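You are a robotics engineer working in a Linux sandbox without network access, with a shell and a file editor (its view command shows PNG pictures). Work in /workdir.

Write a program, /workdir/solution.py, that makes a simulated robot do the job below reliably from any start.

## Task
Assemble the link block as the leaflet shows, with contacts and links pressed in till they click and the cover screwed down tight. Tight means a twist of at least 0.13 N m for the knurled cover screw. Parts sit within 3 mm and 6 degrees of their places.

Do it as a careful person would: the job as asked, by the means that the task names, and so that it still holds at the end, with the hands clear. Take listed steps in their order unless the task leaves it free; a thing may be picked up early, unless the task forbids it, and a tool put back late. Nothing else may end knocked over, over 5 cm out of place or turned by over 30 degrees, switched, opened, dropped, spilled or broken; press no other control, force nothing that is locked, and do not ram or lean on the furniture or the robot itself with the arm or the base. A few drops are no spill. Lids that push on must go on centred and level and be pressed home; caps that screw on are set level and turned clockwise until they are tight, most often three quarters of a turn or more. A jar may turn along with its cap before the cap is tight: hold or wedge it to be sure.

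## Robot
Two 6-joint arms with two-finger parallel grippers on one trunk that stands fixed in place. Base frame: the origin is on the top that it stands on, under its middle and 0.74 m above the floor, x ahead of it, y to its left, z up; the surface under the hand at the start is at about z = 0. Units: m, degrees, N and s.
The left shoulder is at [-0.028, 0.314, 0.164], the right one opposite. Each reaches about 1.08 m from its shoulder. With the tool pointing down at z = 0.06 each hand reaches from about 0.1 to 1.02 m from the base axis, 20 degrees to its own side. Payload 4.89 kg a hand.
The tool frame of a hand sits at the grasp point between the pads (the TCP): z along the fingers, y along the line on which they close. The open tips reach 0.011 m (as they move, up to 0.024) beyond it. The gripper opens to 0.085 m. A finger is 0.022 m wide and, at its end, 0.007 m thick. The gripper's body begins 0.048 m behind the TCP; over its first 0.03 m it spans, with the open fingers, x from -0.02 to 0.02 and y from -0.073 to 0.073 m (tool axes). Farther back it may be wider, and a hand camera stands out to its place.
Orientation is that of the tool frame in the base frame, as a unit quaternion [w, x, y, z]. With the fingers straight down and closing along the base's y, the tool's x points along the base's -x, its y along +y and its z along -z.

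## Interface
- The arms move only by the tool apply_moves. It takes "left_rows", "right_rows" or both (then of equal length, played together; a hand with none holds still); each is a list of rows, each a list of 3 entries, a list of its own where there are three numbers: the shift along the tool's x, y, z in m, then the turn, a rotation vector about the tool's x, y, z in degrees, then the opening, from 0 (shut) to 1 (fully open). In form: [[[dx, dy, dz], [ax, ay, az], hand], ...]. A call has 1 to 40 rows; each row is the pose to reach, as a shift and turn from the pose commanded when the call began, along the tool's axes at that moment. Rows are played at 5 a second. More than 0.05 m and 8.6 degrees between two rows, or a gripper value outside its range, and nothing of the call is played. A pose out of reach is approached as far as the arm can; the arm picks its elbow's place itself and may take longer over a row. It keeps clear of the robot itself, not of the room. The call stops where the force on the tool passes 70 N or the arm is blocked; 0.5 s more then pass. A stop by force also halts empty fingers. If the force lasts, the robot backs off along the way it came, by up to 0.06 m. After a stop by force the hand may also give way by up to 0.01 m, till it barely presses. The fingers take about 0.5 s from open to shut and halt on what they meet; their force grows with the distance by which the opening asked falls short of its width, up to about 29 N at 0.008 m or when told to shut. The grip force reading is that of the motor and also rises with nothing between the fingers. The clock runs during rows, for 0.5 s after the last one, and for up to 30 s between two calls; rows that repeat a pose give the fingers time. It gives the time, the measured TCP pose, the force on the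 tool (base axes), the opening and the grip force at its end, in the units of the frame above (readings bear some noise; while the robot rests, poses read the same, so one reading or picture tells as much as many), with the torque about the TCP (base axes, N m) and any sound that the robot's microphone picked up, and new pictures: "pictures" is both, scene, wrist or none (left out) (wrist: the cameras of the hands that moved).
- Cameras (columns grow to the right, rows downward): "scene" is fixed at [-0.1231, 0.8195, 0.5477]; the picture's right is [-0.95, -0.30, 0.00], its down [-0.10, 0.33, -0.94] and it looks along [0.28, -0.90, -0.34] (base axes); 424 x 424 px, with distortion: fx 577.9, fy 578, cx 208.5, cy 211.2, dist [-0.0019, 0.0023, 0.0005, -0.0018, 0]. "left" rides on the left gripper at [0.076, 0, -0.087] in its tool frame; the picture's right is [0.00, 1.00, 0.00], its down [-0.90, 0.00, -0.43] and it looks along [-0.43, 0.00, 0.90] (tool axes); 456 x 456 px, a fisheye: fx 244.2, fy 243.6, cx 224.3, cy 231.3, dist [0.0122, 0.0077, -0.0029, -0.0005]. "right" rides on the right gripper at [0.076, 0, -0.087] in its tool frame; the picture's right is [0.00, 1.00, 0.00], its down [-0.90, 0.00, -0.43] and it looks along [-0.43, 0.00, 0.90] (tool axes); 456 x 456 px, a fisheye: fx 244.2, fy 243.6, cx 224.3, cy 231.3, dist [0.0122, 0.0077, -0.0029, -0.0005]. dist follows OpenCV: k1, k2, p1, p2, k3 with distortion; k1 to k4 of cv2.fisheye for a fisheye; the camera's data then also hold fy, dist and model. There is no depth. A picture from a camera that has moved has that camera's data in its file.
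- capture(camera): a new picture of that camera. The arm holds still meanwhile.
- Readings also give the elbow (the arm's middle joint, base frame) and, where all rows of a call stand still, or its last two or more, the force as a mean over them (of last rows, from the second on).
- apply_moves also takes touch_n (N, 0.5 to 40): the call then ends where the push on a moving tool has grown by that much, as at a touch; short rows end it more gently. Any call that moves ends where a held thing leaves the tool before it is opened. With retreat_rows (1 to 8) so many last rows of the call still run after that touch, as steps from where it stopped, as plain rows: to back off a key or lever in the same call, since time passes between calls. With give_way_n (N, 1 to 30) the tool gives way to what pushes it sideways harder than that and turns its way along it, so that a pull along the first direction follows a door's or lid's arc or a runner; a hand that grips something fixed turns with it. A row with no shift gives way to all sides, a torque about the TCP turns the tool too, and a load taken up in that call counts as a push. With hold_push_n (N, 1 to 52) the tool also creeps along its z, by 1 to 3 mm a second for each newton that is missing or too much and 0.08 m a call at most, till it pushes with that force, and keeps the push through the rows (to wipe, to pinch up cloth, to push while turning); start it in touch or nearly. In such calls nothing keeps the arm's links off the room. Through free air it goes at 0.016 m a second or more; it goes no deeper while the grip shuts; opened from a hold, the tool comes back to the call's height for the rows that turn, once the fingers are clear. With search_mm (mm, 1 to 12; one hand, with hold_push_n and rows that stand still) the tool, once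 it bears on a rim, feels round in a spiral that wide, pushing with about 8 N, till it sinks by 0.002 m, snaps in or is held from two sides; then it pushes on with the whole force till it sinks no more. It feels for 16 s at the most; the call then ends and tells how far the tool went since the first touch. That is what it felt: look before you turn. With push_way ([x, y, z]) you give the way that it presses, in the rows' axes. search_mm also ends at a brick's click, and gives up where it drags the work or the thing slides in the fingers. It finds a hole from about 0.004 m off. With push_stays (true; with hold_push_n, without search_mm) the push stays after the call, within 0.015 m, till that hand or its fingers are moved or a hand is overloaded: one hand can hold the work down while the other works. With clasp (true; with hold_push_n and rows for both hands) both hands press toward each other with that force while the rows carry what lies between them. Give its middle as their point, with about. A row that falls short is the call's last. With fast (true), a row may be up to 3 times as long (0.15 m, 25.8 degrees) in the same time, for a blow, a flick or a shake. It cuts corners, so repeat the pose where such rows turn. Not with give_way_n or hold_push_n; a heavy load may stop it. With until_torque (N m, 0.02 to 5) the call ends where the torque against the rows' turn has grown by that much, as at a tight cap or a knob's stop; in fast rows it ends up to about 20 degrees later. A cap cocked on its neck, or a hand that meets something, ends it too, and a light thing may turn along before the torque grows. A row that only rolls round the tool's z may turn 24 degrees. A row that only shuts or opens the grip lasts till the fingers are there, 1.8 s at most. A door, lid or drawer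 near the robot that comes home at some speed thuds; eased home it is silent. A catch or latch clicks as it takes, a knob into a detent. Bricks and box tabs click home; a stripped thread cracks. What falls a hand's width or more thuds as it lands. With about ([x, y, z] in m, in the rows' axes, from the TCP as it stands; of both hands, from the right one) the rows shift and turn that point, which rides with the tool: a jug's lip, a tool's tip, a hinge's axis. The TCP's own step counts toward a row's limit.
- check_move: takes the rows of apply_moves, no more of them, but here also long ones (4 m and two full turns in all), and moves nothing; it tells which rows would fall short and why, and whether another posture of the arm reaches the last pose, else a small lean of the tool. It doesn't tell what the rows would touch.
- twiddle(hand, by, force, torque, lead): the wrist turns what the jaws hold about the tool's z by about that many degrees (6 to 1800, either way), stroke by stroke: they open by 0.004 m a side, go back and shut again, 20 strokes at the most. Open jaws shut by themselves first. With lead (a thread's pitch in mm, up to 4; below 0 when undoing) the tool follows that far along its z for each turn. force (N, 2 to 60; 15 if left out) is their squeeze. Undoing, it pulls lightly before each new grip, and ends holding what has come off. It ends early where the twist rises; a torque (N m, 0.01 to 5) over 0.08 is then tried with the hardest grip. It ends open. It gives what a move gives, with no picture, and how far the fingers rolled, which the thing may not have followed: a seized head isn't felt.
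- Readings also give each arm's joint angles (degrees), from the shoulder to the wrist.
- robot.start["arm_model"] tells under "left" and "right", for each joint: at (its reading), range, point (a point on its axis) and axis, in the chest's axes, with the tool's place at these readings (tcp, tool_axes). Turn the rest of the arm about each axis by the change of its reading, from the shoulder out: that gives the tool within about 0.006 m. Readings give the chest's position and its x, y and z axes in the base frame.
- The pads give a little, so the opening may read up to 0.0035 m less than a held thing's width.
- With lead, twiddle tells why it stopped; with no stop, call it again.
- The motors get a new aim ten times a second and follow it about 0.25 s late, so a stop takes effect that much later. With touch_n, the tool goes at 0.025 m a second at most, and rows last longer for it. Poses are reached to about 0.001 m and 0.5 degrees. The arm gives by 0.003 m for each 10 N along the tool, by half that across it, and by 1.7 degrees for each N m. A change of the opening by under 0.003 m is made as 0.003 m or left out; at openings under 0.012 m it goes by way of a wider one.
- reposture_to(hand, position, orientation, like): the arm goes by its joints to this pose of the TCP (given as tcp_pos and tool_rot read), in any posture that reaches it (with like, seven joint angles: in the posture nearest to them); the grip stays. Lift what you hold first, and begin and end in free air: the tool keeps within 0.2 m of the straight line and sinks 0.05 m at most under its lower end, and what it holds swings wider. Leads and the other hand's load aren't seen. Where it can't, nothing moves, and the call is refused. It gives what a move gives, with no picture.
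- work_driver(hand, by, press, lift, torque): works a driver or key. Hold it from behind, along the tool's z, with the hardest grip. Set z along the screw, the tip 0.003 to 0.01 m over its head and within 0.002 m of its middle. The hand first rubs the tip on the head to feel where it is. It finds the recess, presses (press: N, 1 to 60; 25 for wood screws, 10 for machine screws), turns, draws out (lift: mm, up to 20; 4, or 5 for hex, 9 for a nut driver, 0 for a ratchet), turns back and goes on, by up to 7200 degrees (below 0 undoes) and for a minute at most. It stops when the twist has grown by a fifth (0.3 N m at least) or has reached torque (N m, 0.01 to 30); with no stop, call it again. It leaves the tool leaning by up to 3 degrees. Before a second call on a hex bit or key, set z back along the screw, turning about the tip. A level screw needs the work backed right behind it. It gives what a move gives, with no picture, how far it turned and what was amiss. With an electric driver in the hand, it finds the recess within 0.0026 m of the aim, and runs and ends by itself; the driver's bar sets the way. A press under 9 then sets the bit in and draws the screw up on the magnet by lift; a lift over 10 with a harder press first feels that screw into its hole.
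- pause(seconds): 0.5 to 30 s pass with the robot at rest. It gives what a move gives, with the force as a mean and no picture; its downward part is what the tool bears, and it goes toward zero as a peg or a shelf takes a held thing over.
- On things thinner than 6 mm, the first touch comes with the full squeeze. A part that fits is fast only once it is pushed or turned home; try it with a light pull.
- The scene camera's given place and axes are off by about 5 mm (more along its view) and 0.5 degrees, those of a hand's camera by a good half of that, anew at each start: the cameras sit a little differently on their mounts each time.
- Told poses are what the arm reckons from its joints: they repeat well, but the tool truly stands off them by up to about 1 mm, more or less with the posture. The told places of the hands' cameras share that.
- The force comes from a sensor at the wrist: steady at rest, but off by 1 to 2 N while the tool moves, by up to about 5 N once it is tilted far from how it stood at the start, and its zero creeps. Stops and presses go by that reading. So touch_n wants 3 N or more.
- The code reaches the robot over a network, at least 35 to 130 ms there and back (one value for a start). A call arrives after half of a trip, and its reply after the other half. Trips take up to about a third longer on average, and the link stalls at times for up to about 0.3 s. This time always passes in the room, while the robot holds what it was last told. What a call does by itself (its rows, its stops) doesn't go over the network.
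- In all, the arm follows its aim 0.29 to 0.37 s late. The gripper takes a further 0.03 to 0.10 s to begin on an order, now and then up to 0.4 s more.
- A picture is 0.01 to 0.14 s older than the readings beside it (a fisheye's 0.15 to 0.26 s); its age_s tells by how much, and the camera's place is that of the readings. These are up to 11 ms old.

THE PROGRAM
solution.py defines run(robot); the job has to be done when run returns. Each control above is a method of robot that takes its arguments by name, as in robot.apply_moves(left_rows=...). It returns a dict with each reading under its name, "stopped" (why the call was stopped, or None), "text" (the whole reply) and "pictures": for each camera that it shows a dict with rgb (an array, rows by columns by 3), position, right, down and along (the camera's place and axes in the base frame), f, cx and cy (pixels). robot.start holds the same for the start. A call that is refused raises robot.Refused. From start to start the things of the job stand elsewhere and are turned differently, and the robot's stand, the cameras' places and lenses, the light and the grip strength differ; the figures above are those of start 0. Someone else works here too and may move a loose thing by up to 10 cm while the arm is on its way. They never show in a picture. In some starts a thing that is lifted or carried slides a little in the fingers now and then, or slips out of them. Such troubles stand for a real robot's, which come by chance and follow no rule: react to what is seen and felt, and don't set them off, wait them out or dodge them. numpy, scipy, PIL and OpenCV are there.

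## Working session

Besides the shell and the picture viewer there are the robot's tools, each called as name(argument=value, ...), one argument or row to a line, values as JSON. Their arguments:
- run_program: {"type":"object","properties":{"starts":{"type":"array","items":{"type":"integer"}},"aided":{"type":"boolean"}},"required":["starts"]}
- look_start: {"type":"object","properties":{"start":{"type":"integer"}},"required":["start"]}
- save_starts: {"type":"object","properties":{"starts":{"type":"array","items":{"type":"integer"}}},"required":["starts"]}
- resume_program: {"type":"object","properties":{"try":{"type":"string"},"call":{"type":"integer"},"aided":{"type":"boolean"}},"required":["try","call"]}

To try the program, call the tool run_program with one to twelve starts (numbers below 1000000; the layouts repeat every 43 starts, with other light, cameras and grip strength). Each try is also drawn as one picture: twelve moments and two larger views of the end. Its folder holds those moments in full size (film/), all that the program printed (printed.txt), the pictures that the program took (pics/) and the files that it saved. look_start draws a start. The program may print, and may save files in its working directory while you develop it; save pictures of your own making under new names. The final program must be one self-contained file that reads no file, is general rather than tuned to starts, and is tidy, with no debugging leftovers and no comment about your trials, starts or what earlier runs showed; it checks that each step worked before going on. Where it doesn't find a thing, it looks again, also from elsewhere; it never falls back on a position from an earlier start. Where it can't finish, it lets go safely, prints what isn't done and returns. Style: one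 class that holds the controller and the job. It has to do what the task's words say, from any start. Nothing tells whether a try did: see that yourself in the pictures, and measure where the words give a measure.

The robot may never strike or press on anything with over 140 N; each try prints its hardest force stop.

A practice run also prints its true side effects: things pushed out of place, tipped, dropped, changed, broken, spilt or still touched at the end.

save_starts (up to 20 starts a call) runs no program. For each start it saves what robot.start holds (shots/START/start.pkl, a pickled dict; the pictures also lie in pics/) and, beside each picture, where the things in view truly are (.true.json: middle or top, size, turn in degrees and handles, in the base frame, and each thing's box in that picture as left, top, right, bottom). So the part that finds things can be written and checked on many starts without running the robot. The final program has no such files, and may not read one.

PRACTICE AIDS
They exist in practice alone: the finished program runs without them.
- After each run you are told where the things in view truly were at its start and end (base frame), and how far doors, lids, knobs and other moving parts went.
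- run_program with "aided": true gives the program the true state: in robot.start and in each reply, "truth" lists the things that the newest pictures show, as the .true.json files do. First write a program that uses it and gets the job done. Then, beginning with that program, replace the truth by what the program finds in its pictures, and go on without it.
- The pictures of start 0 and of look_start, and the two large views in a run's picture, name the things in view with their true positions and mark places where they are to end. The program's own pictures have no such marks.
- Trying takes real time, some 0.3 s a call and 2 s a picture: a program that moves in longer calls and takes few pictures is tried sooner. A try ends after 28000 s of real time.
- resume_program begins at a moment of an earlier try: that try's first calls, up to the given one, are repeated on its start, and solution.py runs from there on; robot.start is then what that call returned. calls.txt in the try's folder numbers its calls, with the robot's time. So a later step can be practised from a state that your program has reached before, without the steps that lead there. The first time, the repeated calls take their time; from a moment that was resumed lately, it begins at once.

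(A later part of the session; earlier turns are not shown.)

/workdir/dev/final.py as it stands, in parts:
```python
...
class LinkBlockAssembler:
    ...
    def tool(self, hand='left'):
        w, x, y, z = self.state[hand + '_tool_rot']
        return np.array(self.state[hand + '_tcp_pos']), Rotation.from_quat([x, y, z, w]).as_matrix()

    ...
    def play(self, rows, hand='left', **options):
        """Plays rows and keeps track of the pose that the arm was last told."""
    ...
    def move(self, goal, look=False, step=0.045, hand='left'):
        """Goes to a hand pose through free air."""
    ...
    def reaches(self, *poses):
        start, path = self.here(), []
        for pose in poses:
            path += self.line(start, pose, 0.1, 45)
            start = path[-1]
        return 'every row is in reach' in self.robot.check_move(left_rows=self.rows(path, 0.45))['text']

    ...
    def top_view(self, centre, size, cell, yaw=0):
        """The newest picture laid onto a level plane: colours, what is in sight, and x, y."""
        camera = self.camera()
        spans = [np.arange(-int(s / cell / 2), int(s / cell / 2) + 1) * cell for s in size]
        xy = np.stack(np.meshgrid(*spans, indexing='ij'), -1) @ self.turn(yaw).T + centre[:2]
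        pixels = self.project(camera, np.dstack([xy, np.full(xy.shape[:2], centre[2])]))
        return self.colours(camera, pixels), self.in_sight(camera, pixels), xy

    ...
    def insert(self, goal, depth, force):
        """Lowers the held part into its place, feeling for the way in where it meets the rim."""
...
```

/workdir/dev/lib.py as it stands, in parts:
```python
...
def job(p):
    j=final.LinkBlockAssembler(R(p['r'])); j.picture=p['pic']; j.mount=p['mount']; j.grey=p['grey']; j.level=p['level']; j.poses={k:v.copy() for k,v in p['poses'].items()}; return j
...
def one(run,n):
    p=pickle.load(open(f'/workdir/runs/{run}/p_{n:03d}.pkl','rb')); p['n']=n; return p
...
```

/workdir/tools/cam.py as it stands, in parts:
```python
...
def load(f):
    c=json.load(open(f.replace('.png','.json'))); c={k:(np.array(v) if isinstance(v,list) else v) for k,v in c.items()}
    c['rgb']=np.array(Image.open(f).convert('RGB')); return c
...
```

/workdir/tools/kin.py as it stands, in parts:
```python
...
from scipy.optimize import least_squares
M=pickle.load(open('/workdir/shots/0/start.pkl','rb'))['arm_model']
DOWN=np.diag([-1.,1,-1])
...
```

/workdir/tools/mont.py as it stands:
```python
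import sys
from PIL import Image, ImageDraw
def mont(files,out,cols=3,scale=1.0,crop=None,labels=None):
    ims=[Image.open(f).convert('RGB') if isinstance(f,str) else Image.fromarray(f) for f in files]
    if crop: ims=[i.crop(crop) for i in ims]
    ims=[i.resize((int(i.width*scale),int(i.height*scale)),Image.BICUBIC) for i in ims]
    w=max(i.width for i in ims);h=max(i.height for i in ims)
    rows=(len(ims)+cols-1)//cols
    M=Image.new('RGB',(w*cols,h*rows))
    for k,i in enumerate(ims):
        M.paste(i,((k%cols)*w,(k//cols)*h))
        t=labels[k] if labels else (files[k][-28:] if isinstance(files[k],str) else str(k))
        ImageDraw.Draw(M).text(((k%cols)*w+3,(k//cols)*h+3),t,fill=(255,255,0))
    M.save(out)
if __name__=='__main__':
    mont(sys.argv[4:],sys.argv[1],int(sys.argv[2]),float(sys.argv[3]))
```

run_program(
  starts=[16,17,19,20,21,22],
  aided=true,
)

```text
start 16: the program ran to its end; ended at 376 s after 223 calls; force stops 0; side effects: none; picture: runs/028_start16/film.png
truly, at the start (base frame, m): blue contact base middle [0.369, -0.235, 0.036], turned -70.0 degrees; white phase barrier middle [0.343, -0.387, 0.027], turned -95.0 degrees; white phase barrier middle [0.339, -0.429, 0.027], turned -95.0 degrees; amber clear cover middle [0.224, -0.245, 0.032], turned -90.0 degrees; heavy fork contact middle [0.159, -0.02, 0.024], turned -36.0 degrees; heavy fork contact middle [0.178, -0.083, 0.024], turned -94.0 degrees; heavy fork contact middle [0.216, -0.002, 0.024], turned -62.0 degrees; heavy fork contact middle [0.235, -0.065, 0.024], turned -45.0 degrees; heavy fork contact middle [0.273, 0.016, 0.024], turned -51.0 degrees; heavy fork contact middle [0.293, -0.047, 0.024], turned -31.0 degrees; red blade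 link middle [0.237, -0.424, 0.023], turned -95.0 degrees; yellow blade link middle [0.233, -0.47, 0.023], turned -95.0 degrees; blue blade link middle [0.241, -0.378, 0.023], turned -95.0 degrees; knurled cover screw middle [0.309, -0.475, 0.018], turned 35.0 degrees; knurled cover screw middle [0.363, -0.479, 0.018], turned 55.0 degrees; link block leaflet middle [0.581, -0.226, 0.133], turned -87.0 degrees
truly, at the end (base frame, m): blue contact base middle [0.369, -0.235, 0.036], turned -70.0 degrees; white phase barrier middle [0.342, -0.387, 0.027], turned -95.0 degrees; white phase barrier middle [0.338, -0.429, 0.027], turned -95.0 degrees; amber clear cover middle [0.224, -0.248, 0.032], turned -90.0 degrees; heavy fork contact middle [0.158, -0.02, 0.024], turned -36.0 degrees; heavy fork contact middle [0.182, -0.085, 0.03], turned -96.0 degrees; heavy fork contact middle [0.221, -0.022, 0.024], turned -76.0 degrees; heavy fork contact middle [0.235, -0.065, 0.024], turned -48.0 degrees; heavy fork contact middle [0.273, 0.016, 0.024], turned -51.0 degrees; heavy fork contact middle [0.263, -0.055, 0.023], turned -72.0 degrees; red blade link middle [0.236, -0.424, 0.023], turned -95.0 degrees; yellow blade link middle [0.226, -0.511, 0.007], turned -99.0 degrees; blue blade link middle [0.24, -0.378, 0.023], turned -95.0 degrees; knurled cover screw middle [0.296, -0.456, 0.026], turned 68.0 degrees; knurled cover screw middle [0.356, -0.488, 0.024], turned 93.0 degrees; green kit board middle [0.224, -0.245, 0.011], turned -90.0 degrees
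fork 0.023 90; fork 0.03 18; fork 0.024 90; scre 0.026 90; scre 0.024 60; blad 0.023 0; blad 0.007 90; barr 0.027 0; clea 0.032 0;

start 17: the program ran to its end; ended at 338 s after 202 calls; force stops 0; side effects: none; picture: runs/028_start17/film.png
truly, at the start (base frame, m): blue contact base middle [0.354, -0.224, 0.036], turned -123.0 degrees; white phase barrier middle [0.317, -0.38, 0.027], turned -83.0 degrees; white phase barrier middle [0.322, -0.422, 0.027], turned -83.0 degrees; amber clear cover middle [0.204, -0.21, 0.032], turned -94.0 degrees; heavy fork contact middle [0.144, 0.007, 0.024], turned -59.0 degrees; heavy fork contact middle [0.138, -0.059, 0.024], turned -117.0 degrees; heavy fork contact middle [0.204, 0.001, 0.024], turned -86.0 degrees; heavy fork contact middle [0.197, -0.065, 0.024], turned -68.0 degrees; heavy fork contact middle [0.264, -0.006, 0.024], turned -74.0 degrees; heavy fork contact middle [0.257, -0.071, 0.024], turned -54.0 degrees; red blade link middle [0.221, -0.439, 0.023], turned -83.0 degrees; yellow blade link middle [0.227, -0.484, 0.023], turned -83.0 degrees; blue blade link middle [0.216, -0.393, 0.023], turned -83.0 degrees; knurled cover screw middle [0.302, -0.473, 0.018], turned 47.0 degrees; knurled cover screw middle [0.356, -0.466, 0.018], turned 68.0 degrees; link block leaflet middle [0.558, -0.172, 0.133], turned -89.0 degrees
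truly, at the end (base frame, m): blue contact base middle [0.354, -0.224, 0.036], turned -123.0 degrees; white phase barrier middle [0.316, -0.382, 0.027], turned -83.0 degrees; white phase barrier middle [0.321, -0.423, 0.027], turned -83.0 degrees; amber clear cover middle [0.2, -0.208, 0.032], turned -96.0 degrees; heavy fork contact middle [0.147, -0.081, 0.023], turned -165.0 degrees; heavy fork contact middle [0.186, 0.018, 0.023], turned -142.0 degrees; heavy fork contact middle [0.197, -0.065, 0.024], turned -68.0 degrees; heavy fork contact middle [0.274, -0.059, 0.023], turned -69.0 degrees; red blade link middle [0.22, -0.439, 0.023], turned -83.0 degrees; yellow blade link middle [0.232, -0.499, 0.023], turned -84.0 degrees; blue blade link middle [0.217, -0.41, 0.023], turned -88.0 degrees; knurled cover screw middle [0.444, -0.416, 0.012], turned 147.0 degrees; green kit board middle [0.2, -0.032, 0.008], turned -96.0 degrees; green kit board middle [0.273, -0.432, 0.008], turned -83.0 degrees; link block leaflet middle [0.558, -0.172, 0.133], turned -89.0 degrees; blue release collet middle [0.23, 0.137, 0.016], turned -136.0 degrees
fork 0.023 90; fork 0.023 90; fork 0.023 90; scre 0.024 60; scre 0.012 180; blad 0.023 90; blad 0.025 50; barr 0.027 3; clea 0.032 0;

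start 19: the program ran to its end; ended at 324 s after 207 calls; force stops 0; side effects: none; picture: runs/028_start19/film.png
truly, at the start (base frame, m): blue contact base middle [0.379, -0.231, 0.036], turned -98.0 degrees; white phase barrier middle [0.356, -0.37, 0.027], turned -82.0 degrees; white phase barrier middle [0.362, -0.412, 0.027], turned -82.0 degrees; amber clear cover middle [0.27, -0.235, 0.032], turned -97.0 degrees; heavy fork contact middle [0.208, 0.006, 0.024], turned -67.0 degrees; heavy fork contact middle [0.192, -0.058, 0.024], turned -125.0 degrees; heavy fork contact middle [0.266, -0.008, 0.024], turned -93.0 degrees; heavy fork contact middle [0.251, -0.072, 0.024], turned -76.0 degrees; heavy fork contact middle [0.325, -0.022, 0.024], turned -82.0 degrees; heavy fork contact middle [0.309, -0.086, 0.024], turned -62.0 degrees; red blade link middle [0.261, -0.43, 0.023], turned -82.0 degrees; yellow blade link middle [0.268, -0.476, 0.023], turned -82.0 degrees; blue blade link middle [0.255, -0.385, 0.023], turned -82.0 degrees; knurled cover screw middle [0.343, -0.463, 0.018], turned 48.0 degrees; knurled cover screw middle [0.396, -0.456, 0.018], turned 69.0 degrees; green kit board middle [0.315, -0.423, 0.008], turned -82.0 degrees
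truly, at the end (base frame, m): blue contact base middle [0.379, -0.231, 0.036], turned -98.0 degrees; white phase barrier middle [0.357, -0.381, 0.018], turned 105.0 degrees; white phase barrier middle [0.362, -0.412, 0.027], turned -82.0 degrees; amber clear cover middle [0.27, -0.234, 0.032], turned -98.0 degrees; heavy fork contact middle [0.208, 0.006, 0.024], turned -67.0 degrees; heavy fork contact middle [0.174, -0.05, 0.023], turned -97.0 degrees; heavy fork contact middle [0.268, 0.013, 0.024], turned -106.0 degrees; heavy fork contact middle [0.251, -0.072, 0.024], turned -76.0 degrees; heavy fork contact middle [0.325, -0.022, 0.024], turned -82.0 degrees; heavy fork contact middle [0.291, -0.075, 0.024], turned -28.0 degrees; red blade link middle [0.262, -0.431, 0.023], turned -82.0 degrees; yellow blade link middle [0.269, -0.454, 0.023], turned -82.0 degrees; blue blade link middle [0.254, -0.375, 0.023], turned -85.0 degrees; knurled cover screw middle [0.328, -0.463, 0.026], turned 116.0 degrees; knurled cover screw middle [0.478, -0.481, 0.01], turned 4.0 degrees; green kit board middle [0.27, -0.235, 0.011], turned -97.0 degrees
fork 0.024 90; fork 0.023 90; fork 0.024 90; scre 0.026 90; scre 0.01 90; blad 0.023 90; blad 0.023 90; barr 0.018 90; clea 0.032 0;

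start 20: the program ran to its end; ended at 328 s after 202 calls; force stops 0; side effects: none; picture: runs/028_start20/film.png
truly, at the start (base frame, m): blue contact base middle [0.36, -0.237, 0.036], turned -89.0 degrees; white phase barrier middle [0.348, -0.394, 0.027], turned -101.0 degrees; white phase barrier middle [0.34, -0.435, 0.027], turned -101.0 degrees; amber clear cover middle [0.23, -0.217, 0.032], turned -90.0 degrees; heavy fork contact middle [0.24, -0.013, 0.024], turned -56.0 degrees; heavy fork contact middle [0.237, -0.079, 0.024], turned -114.0 degrees; heavy fork contact middle [0.3, -0.016, 0.024], turned -82.0 degrees; heavy fork contact middle [0.297, -0.082, 0.024], turned -65.0 degrees; heavy fork contact middle [0.36, -0.019, 0.024], turned -71.0 degrees; heavy fork contact middle [0.357, -0.085, 0.024], turned -51.0 degrees; red blade link middle [0.239, -0.42, 0.023], turned -101.0 degrees; yellow blade link middle [0.23, -0.465, 0.023], turned -101.0 degrees; blue blade link middle [0.247, -0.374, 0.023], turned -101.0 degrees; knurled cover screw middle [0.305, -0.477, 0.018], turned 29.0 degrees; knurled cover screw middle [0.358, -0.487, 0.018], turned 50.0 degrees; link block leaflet middle [0.552, -0.152, 0.133], turned -91.0 degrees
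truly, at the end (base frame, m): blue contact base middle [0.36, -0.237, 0.036], turned -89.0 degrees; white phase barrier middle [0.347, -0.393, 0.027], turned -101.0 degrees; white phase barrier middle [0.339, -0.435, 0.027], turned -101.0 degrees; amber clear cover middle [0.231, -0.214, 0.032], turned -90.0 degrees; heavy fork contact middle [0.24, -0.013, 0.024], turned -56.0 degrees; heavy fork contact middle [0.248, -0.097, 0.023], turned -156.0 degrees; heavy fork contact middle [0.278, -0.025, 0.023], turned -62.0 degrees; heavy fork contact middle [0.297, -0.082, 0.024], turned -65.0 degrees; heavy fork contact middle [0.36, -0.019, 0.024], turned -71.0 degrees; heavy fork contact middle [0.334, -0.084, 0.023], turned -108.0 degrees; red blade link middle [0.238, -0.419, 0.023], turned -101.0 degrees; yellow blade link middle [0.23, -0.447, 0.023], turned -91.0 degrees; blue blade link middle [0.255, -0.347, 0.014], turned 79.0 degrees; green kit board middle [0.23, -0.217, 0.011], turned -90.0 degrees; green kit board middle [0.298, -0.049, 0.008], turned -93.0 degrees; green kit board middle [0.291, -0.43, 0.008], turned -101.0 degrees
fork 0.023 90; fork 0.023 90; fork 0.023 90; scre 0.028 0; scre 0.01 90; blad 0.014 121; blad 0.023 90; barr 0.027 4; clea 0.032 0;

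start 21: the program ran to its end; ended at 355 s after 211 calls; force stops 0; side effects: none; picture: runs/028_start21/film.png
truly, at the start (base frame, m): blue contact base middle [0.323, -0.224, 0.036], turned -90.0 degrees; white phase barrier middle [0.319, -0.398, 0.027], turned -103.0 degrees; white phase barrier middle [0.31, -0.439, 0.027], turned -103.0 degrees; amber clear cover middle [0.183, -0.228, 0.032], turned -103.0 degrees; heavy fork contact middle [0.168, -0.005, 0.024], turned -59.0 degrees; heavy fork contact middle [0.161, -0.07, 0.024], turned -117.0 degrees; heavy fork contact middle [0.228, -0.011, 0.024], turned -86.0 degrees; heavy fork contact middle [0.221, -0.077, 0.024], turned -68.0 degrees; heavy fork contact middle [0.287, -0.017, 0.024], turned -74.0 degrees; heavy fork contact middle [0.281, -0.083, 0.024], turned -54.0 degrees; red blade link middle [0.209, -0.42, 0.023], turned -103.0 degrees; yellow blade link middle [0.199, -0.465, 0.023], turned -103.0 degrees; blue blade link middle [0.22, -0.375, 0.023], turned -103.0 degrees; knurled cover screw middle [0.274, -0.48, 0.018], turned 27.0 degrees; knurled cover screw middle [0.327, -0.492, 0.018], turned 48.0 degrees; green kit board middle [0.262, -0.432, 0.008], turned -103.0 degrees
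truly, at the end (base frame, m): blue contact base middle [0.323, -0.224, 0.036], turned -90.0 degrees; white phase barrier middle [0.329, -0.409, 0.036], turned -102.0 degrees; white phase barrier middle [0.321, -0.44, 0.027], turned -103.0 degrees; amber clear cover middle [0.183, -0.228, 0.032], turned -103.0 degrees; heavy fork contact middle [0.153, -0.054, 0.023], turned -160.0 degrees; heavy fork contact middle [0.23, -0.034, 0.024], turned -84.0 degrees; heavy fork contact middle [0.221, -0.077, 0.024], turned -68.0 degrees; heavy fork contact middle [0.296, -0.101, 0.024], turned -55.0 degrees; red blade link middle [0.221, -0.422, 0.023], turned -103.0 degrees; yellow blade link middle [0.175, -0.517, 0.007], turned -80.0 degrees; blue blade link middle [0.272, -0.348, 0.016], turned -12.0 degrees; knurled cover screw middle [0.258, -0.512, 0.01], turned -46.0 degrees; knurled cover screw middle [0.271, -0.529, 0.012], turned 155.0 degrees; green kit board middle [0.183, -0.228, 0.011], turned -103.0 degrees; green kit board middle [0.225, -0.044, 0.008], turned -96.0 degrees; green kit board middle [0.274, -0.434, 0.008], turned -103.0 degrees
fork 0.024 90; fork 0.023 90; fork 0.024 90; scre 0.01 90; scre 0.012 180; blad 0.016 176; blad 0.007 90; barr 0.036 25; clea 0.032 0;

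start 22: the program ran to its end; ended at 337 s after 204 calls; force stops 0; side effects: none; picture: runs/028_start22/film.png
truly, at the start (base frame, m): blue contact base middle [0.382, -0.249, 0.036], turned -97.0 degrees; white phase barrier middle [0.385, -0.378, 0.027], turned -90.0 degrees; white phase barrier middle [0.385, -0.42, 0.027], turned -90.0 degrees; amber clear cover middle [0.18, -0.249, 0.032], turned -73.0 degrees; heavy fork contact middle [0.177, 0.015, 0.024], turned -77.0 degrees; heavy fork contact middle [0.15, -0.045, 0.024], turned -135.0 degrees; heavy fork contact middle [0.232, -0.009, 0.024], turned -103.0 degrees; heavy fork contact middle [0.205, -0.07, 0.024], turned -86.0 degrees; heavy fork contact middle [0.287, -0.033, 0.024], turned -92.0 degrees; heavy fork contact middle [0.26, -0.094, 0.024], turned -72.0 degrees; red blade link middle [0.283, -0.425, 0.023], turned -90.0 degrees; yellow blade link middle [0.283, -0.471, 0.023], turned -90.0 degrees; blue blade link middle [0.283, -0.379, 0.023], turned -90.0 degrees; knurled cover screw middle [0.359, -0.468, 0.018], turned 40.0 degrees; knurled cover screw middle [0.413, -0.468, 0.018], turned 61.0 degrees; link block leaflet middle [0.564, -0.19, 0.133], turned -86.0 degrees
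truly, at the end (base frame, m): blue contact base middle [0.382, -0.249, 0.036], turned -97.0 degrees; white phase barrier middle [0.385, -0.398, 0.018], turned -89.0 degrees; white phase barrier middle [0.385, -0.422, 0.027], turned -90.0 degrees; amber clear cover middle [0.185, -0.251, 0.032], turned -73.0 degrees; heavy fork contact middle [0.177, 0.015, 0.024], turned -77.0 degrees; heavy fork contact middle [0.132, -0.033, 0.023], turned -114.0 degrees; heavy fork contact middle [0.251, -0.02, 0.023], turned -124.0 degrees; heavy fork contact middle [0.206, -0.07, 0.024], turned -86.0 degrees; heavy fork contact middle [0.287, -0.033, 0.024], turned -92.0 degrees; heavy fork contact middle [0.261, -0.094, 0.024], turned -70.0 degrees; red blade link middle [0.283, -0.425, 0.023], turned -90.0 degrees; yellow blade link middle [0.254, -0.459, 0.023], turned -99.0 degrees; blue blade link middle [0.283, -0.364, 0.023], turned -90.0 degrees; knurled cover screw middle [0.358, -0.437, 0.026], turned -9.0 degrees; green kit board middle [0.179, -0.249, 0.011], turned -73.0 degrees; green kit board middle [0.337, -0.425, 0.008], turned -90.0 degrees
fork 0.024 0; fork 0.023 90; fork 0.023 90; scre 0.026 90; scre 0.026 90; blad 0.023 90; blad 0.023 90; barr 0.018 90; clea 0.032 0;
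```

```bash
cd /workdir && cat >> dev/lib.py <<'E'
def cases(pat='028_*'):
    out=[]
    for d in sorted(glob.glob(f'/workdir/runs/{pat}')):
        for c in pickle.load(open(d+'/cases.pkl','rb')):
            c['run']=d.split('/')[-1]; out.append(c)
    return out
E
python3 - <<'E'
import sys; sys.path.insert(0,'/workdir/dev')
from lib import *
ims=[];lab=[]
for i,c in enumerate(cases()):
    if c['name']=='clear cover' or len(c['pics'])<2: print(i,c['name'],len(c['pics']),end='; '); continue
    j=job(one(c['run'],c['pics'][-1])); sz=0.06 if c['name'] in('fork','screw') else 0.105
    im,_,_=j.top_view(np.array(c['truth']['centre']),(sz,sz),sz/170)
    ims.append(np.clip(im[::-1,::-1]*140,0,255).astype('uint8')[:170,:170]); lab.append(f"{i} {c['run'][9:]} t{c['truth']['tilt']} v{len(c['pics'])-1}")
mont(ims,'v/a.png',8,1,labels=lab)
E
```

```text
8 clear cover 4; 17 clear cover 4; 26 clear cover 4; 35 clear cover 4; 44 clear cover 4; 53 clear cover 4; 
```

View /workdir/v/a.png

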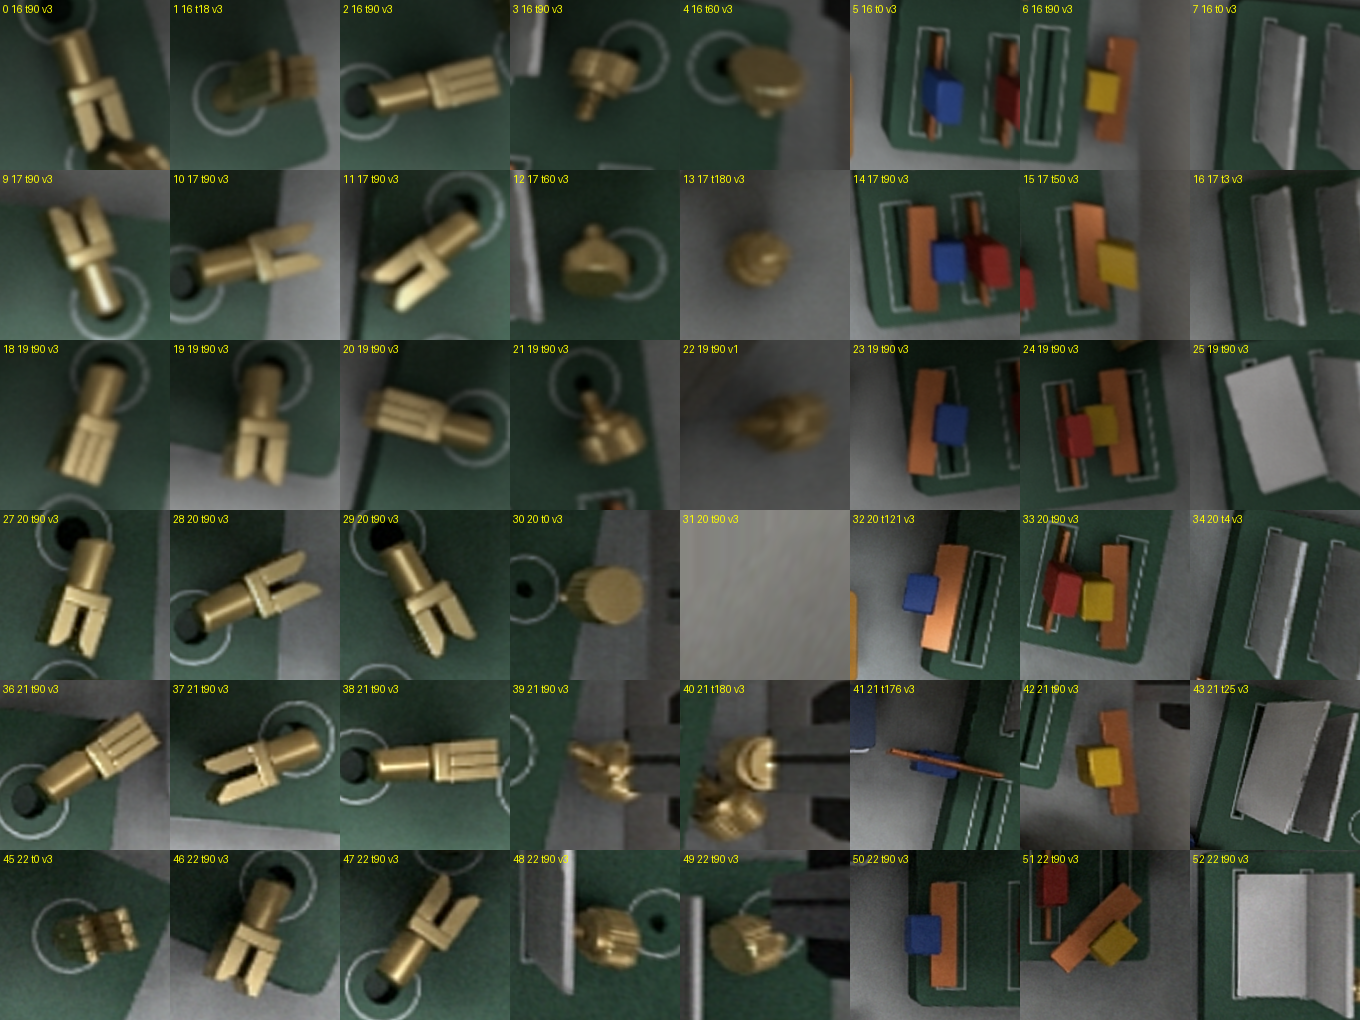

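```bash
cd /workdir && ls runs/028_start20/film | head -20; python3 - <<'E'
import sys; sys.path.insert(0,'/workdir/dev')
from lib import *
import json
L=[]
for f in sorted(glob.glob('shots/*/start.pkl')):
    for g in glob.glob(f.replace('start.pkl','pics/*.true.json')):
        T=json.load(open(g)); T=T if isinstance(T,list) else T.get('things',T)
        for t in T:
            if 'leaflet' in t['name'] and 'link' in t['name']: L.append((f,t))
d={f:t for f,t in L}; print(len(d), list(d.values())[0])
a=np.array([[*t['centre'],t['yaw'],*t['size']] for t in d.values()]); print(a.min(0),a.max(0))
C=cases(); print([(i,C[i]['truth']['centre']) for i in (22,31,13)])
ims=[]
for i,ax in ((29,0),(38,0),(23,0),(21,0)):
    c=C[i]; t=c['truth']; j=job(one(c['run'],c['pics'][1])); sz=0.05 if i!=23 else 0.075
    im,_,_=j.top_view(np.array(t['centre'])+[0,0,0.003],(sz,sz),sz/330,t['yaw'])
    im=np.clip(im[:330,:330]*170,0,255).astype('uint8').copy()
    for u in np.arange(-7,8)*0.005:
        for v in np.arange(-7,8)*0.005: cv2.circle(im,(int(165+u/sz*330),int(165+v/sz*330)),1,(255,0,0),-1)
    ims.append(im)
mont(ims,'v/a.png',4,1)
E
```

```text
00_0s.png
01_19s.png
02_42s.png
03_58s.png
04_83s.png
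05_101s.png
06_128s.png
07_156s.png
08_197s.png
09_233s.png
10_293s.png
11_328s.png
19 {'name': 'link block leaflet', 'centre': [0.543, -0.283, 0.133], 'size': [0.42, 0.193, 0.265], 'yaw': -94.0, 'tilt': 0, 'foot_top_z': [0.0, 0.265], 'box': [-32, 187, 207, 376]}
[  0.54  -0.28   0.13 -95.     0.42   0.19   0.27] [  0.6   -0.13   0.13 -75.     0.42   0.19   0.27]
[(22, [0.478, -0.481, 0.01]), (31, [0.722, -0.371, 0.01]), (13, [0.444, -0.416, 0.012])]
```

View /workdir/v/a.png

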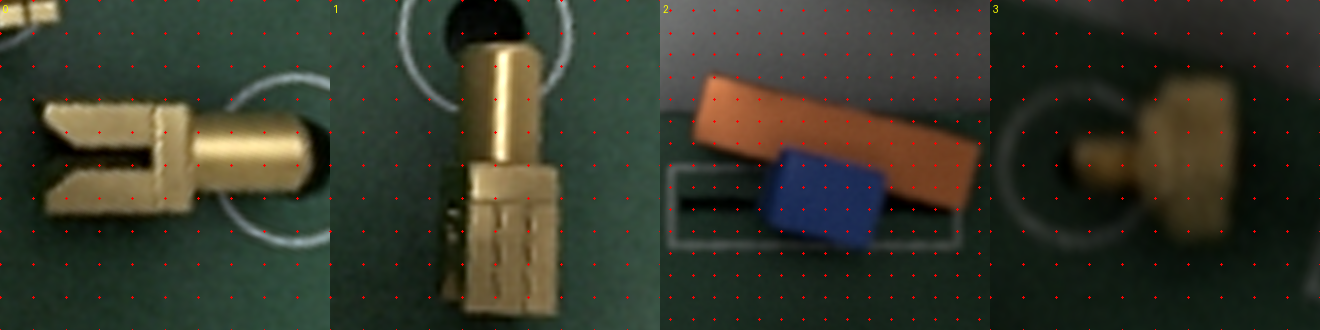

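```bash
cd /workdir && cat > dev/entry2.py <<'E'
def DEV_ENTRY(j):
    out = []
    for yaw, o in ((-17, 0.0), (-107, 0.25), (-107, 1.0)):
        j.opening['left'] = o
        j.move((0.1, 0.3, 0.33, yaw, 0)); j.play([[[0, 0, 0], [0, 0, 0], o]] * 3, pictures='both'); out.append((j.state['pictures'], j.tool()))
    _pk.dump(out, open('hand.pkl', 'wb'))
    j.opening['left'] = 0.3; j.move((0.38, 0.06, 0.25, 0, 0))
    for place in ((0.3, -0.27, 0.38), (0.3, -0.2, 0.64), (0.13, -0.07, 0.62)):
        j.move((*place, 0, 0), hand='right')
    j.move((0.3, -0.2, 0.2, -90, 0))
    for name, pts in (('tray', [(0.17, -0.04, 0.025), (0.37, -0.04, 0.025)]), ('link', [(0.22, -0.47, 0.03), (0.175, -0.517, 0.01), (0.4, -0.48, 0.03)])):
        for p in pts:
            print(p)
            for lean in (-52, -25, 0, 25, 42):
                print(f'{lean:4d}', ''.join('#' if j.reaches(np.r_[p[:2], 0.125, yaw, lean], np.r_[p, yaw, lean]) else '.' for yaw in range(-210, 121, 30)))
E
cat dev/final.py dev/tail.py dev/entry2.py > solution.py
```

```text
(no output)
```

run_program(
  starts=[20],
  aided=true,
)

```text
start 20: the program ran to its end; ended at 49 s after 311 calls; force stops 0; side effects: none; picture: runs/029_start20/film.png
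truly, at the start (base frame, m): blue contact base middle [0.36, -0.237, 0.036], turned -89.0 degrees; white phase barrier middle [0.348, -0.394, 0.027], turned -101.0 degrees; white phase barrier middle [0.34, -0.435, 0.027], turned -101.0 degrees; amber clear cover middle [0.23, -0.217, 0.032], turned -90.0 degrees; heavy fork contact middle [0.24, -0.013, 0.024], turned -56.0 degrees; heavy fork contact middle [0.237, -0.079, 0.024], turned -114.0 degrees; heavy fork contact middle [0.3, -0.016, 0.024], turned -82.0 degrees; heavy fork contact middle [0.297, -0.082, 0.024], turned -65.0 degrees; heavy fork contact middle [0.36, -0.019, 0.024], turned -71.0 degrees; heavy fork contact middle [0.357, -0.085, 0.024], turned -51.0 degrees; red blade link middle [0.239, -0.42, 0.023], turned -101.0 degrees; yellow blade link middle [0.23, -0.465, 0.023], turned -101.0 degrees; blue blade link middle [0.247, -0.374, 0.023], turned -101.0 degrees; knurled cover screw middle [0.305, -0.477, 0.018], turned 29.0 degrees; knurled cover screw middle [0.358, -0.487, 0.018], turned 50.0 degrees; link block leaflet middle [0.552, -0.152, 0.133], turned -91.0 degrees
truly, at the end (base frame, m): blue contact base middle [0.36, -0.237, 0.036], turned -89.0 degrees; white phase barrier middle [0.348, -0.394, 0.027], turned -101.0 degrees; white phase barrier middle [0.34, -0.435, 0.027], turned -101.0 degrees; amber clear cover middle [0.23, -0.217, 0.032], turned -90.0 degrees; heavy fork contact middle [0.24, -0.013, 0.024], turned -56.0 degrees; heavy fork contact middle [0.237, -0.079, 0.024], turned -114.0 degrees; heavy fork contact middle [0.3, -0.016, 0.024], turned -82.0 degrees; heavy fork contact middle [0.297, -0.082, 0.024], turned -65.0 degrees; heavy fork contact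 middle [0.36, -0.019, 0.024], turned -71.0 degrees; heavy fork contact middle [0.357, -0.085, 0.024], turned -51.0 degrees; red blade link middle [0.239, -0.42, 0.023], turned -101.0 degrees; yellow blade link middle [0.23, -0.465, 0.023], turned -101.0 degrees; blue blade link middle [0.247, -0.374, 0.023], turned -101.0 degrees; knurled cover screw middle [0.305, -0.477, 0.018], turned 29.0 degrees; knurled cover screw middle [0.358, -0.487, 0.018], turned 50.0 degrees; green kit board middle [0.23, -0.217, 0.011], turned -90.0 degrees
(0.17, -0.04, 0.025)
 -52 ...########.
 -25 ###########.
   0 ###########.
  25 ###########.
  42 ######...##.
(0.37, -0.04, 0.025)
 -52 ###########.
 -25 ###########.
   0 ###########.
  25 ###########.
  42 ###########.
(0.22, -0.47, 0.03)
 -52 .........##.
 -25 ........###.
   0 ............
  25 ..####......
  42 ..###.......
(0.175, -0.517, 0.01)
 -52 ............
 -25 ............
   0 ............
  25 ............
  42 ..#.........
(0.4, -0.48, 0.03)
 -52 ..........#.
 -25 #........##.
   0 ............
  25 ...####.....
  42 ...####.....
```

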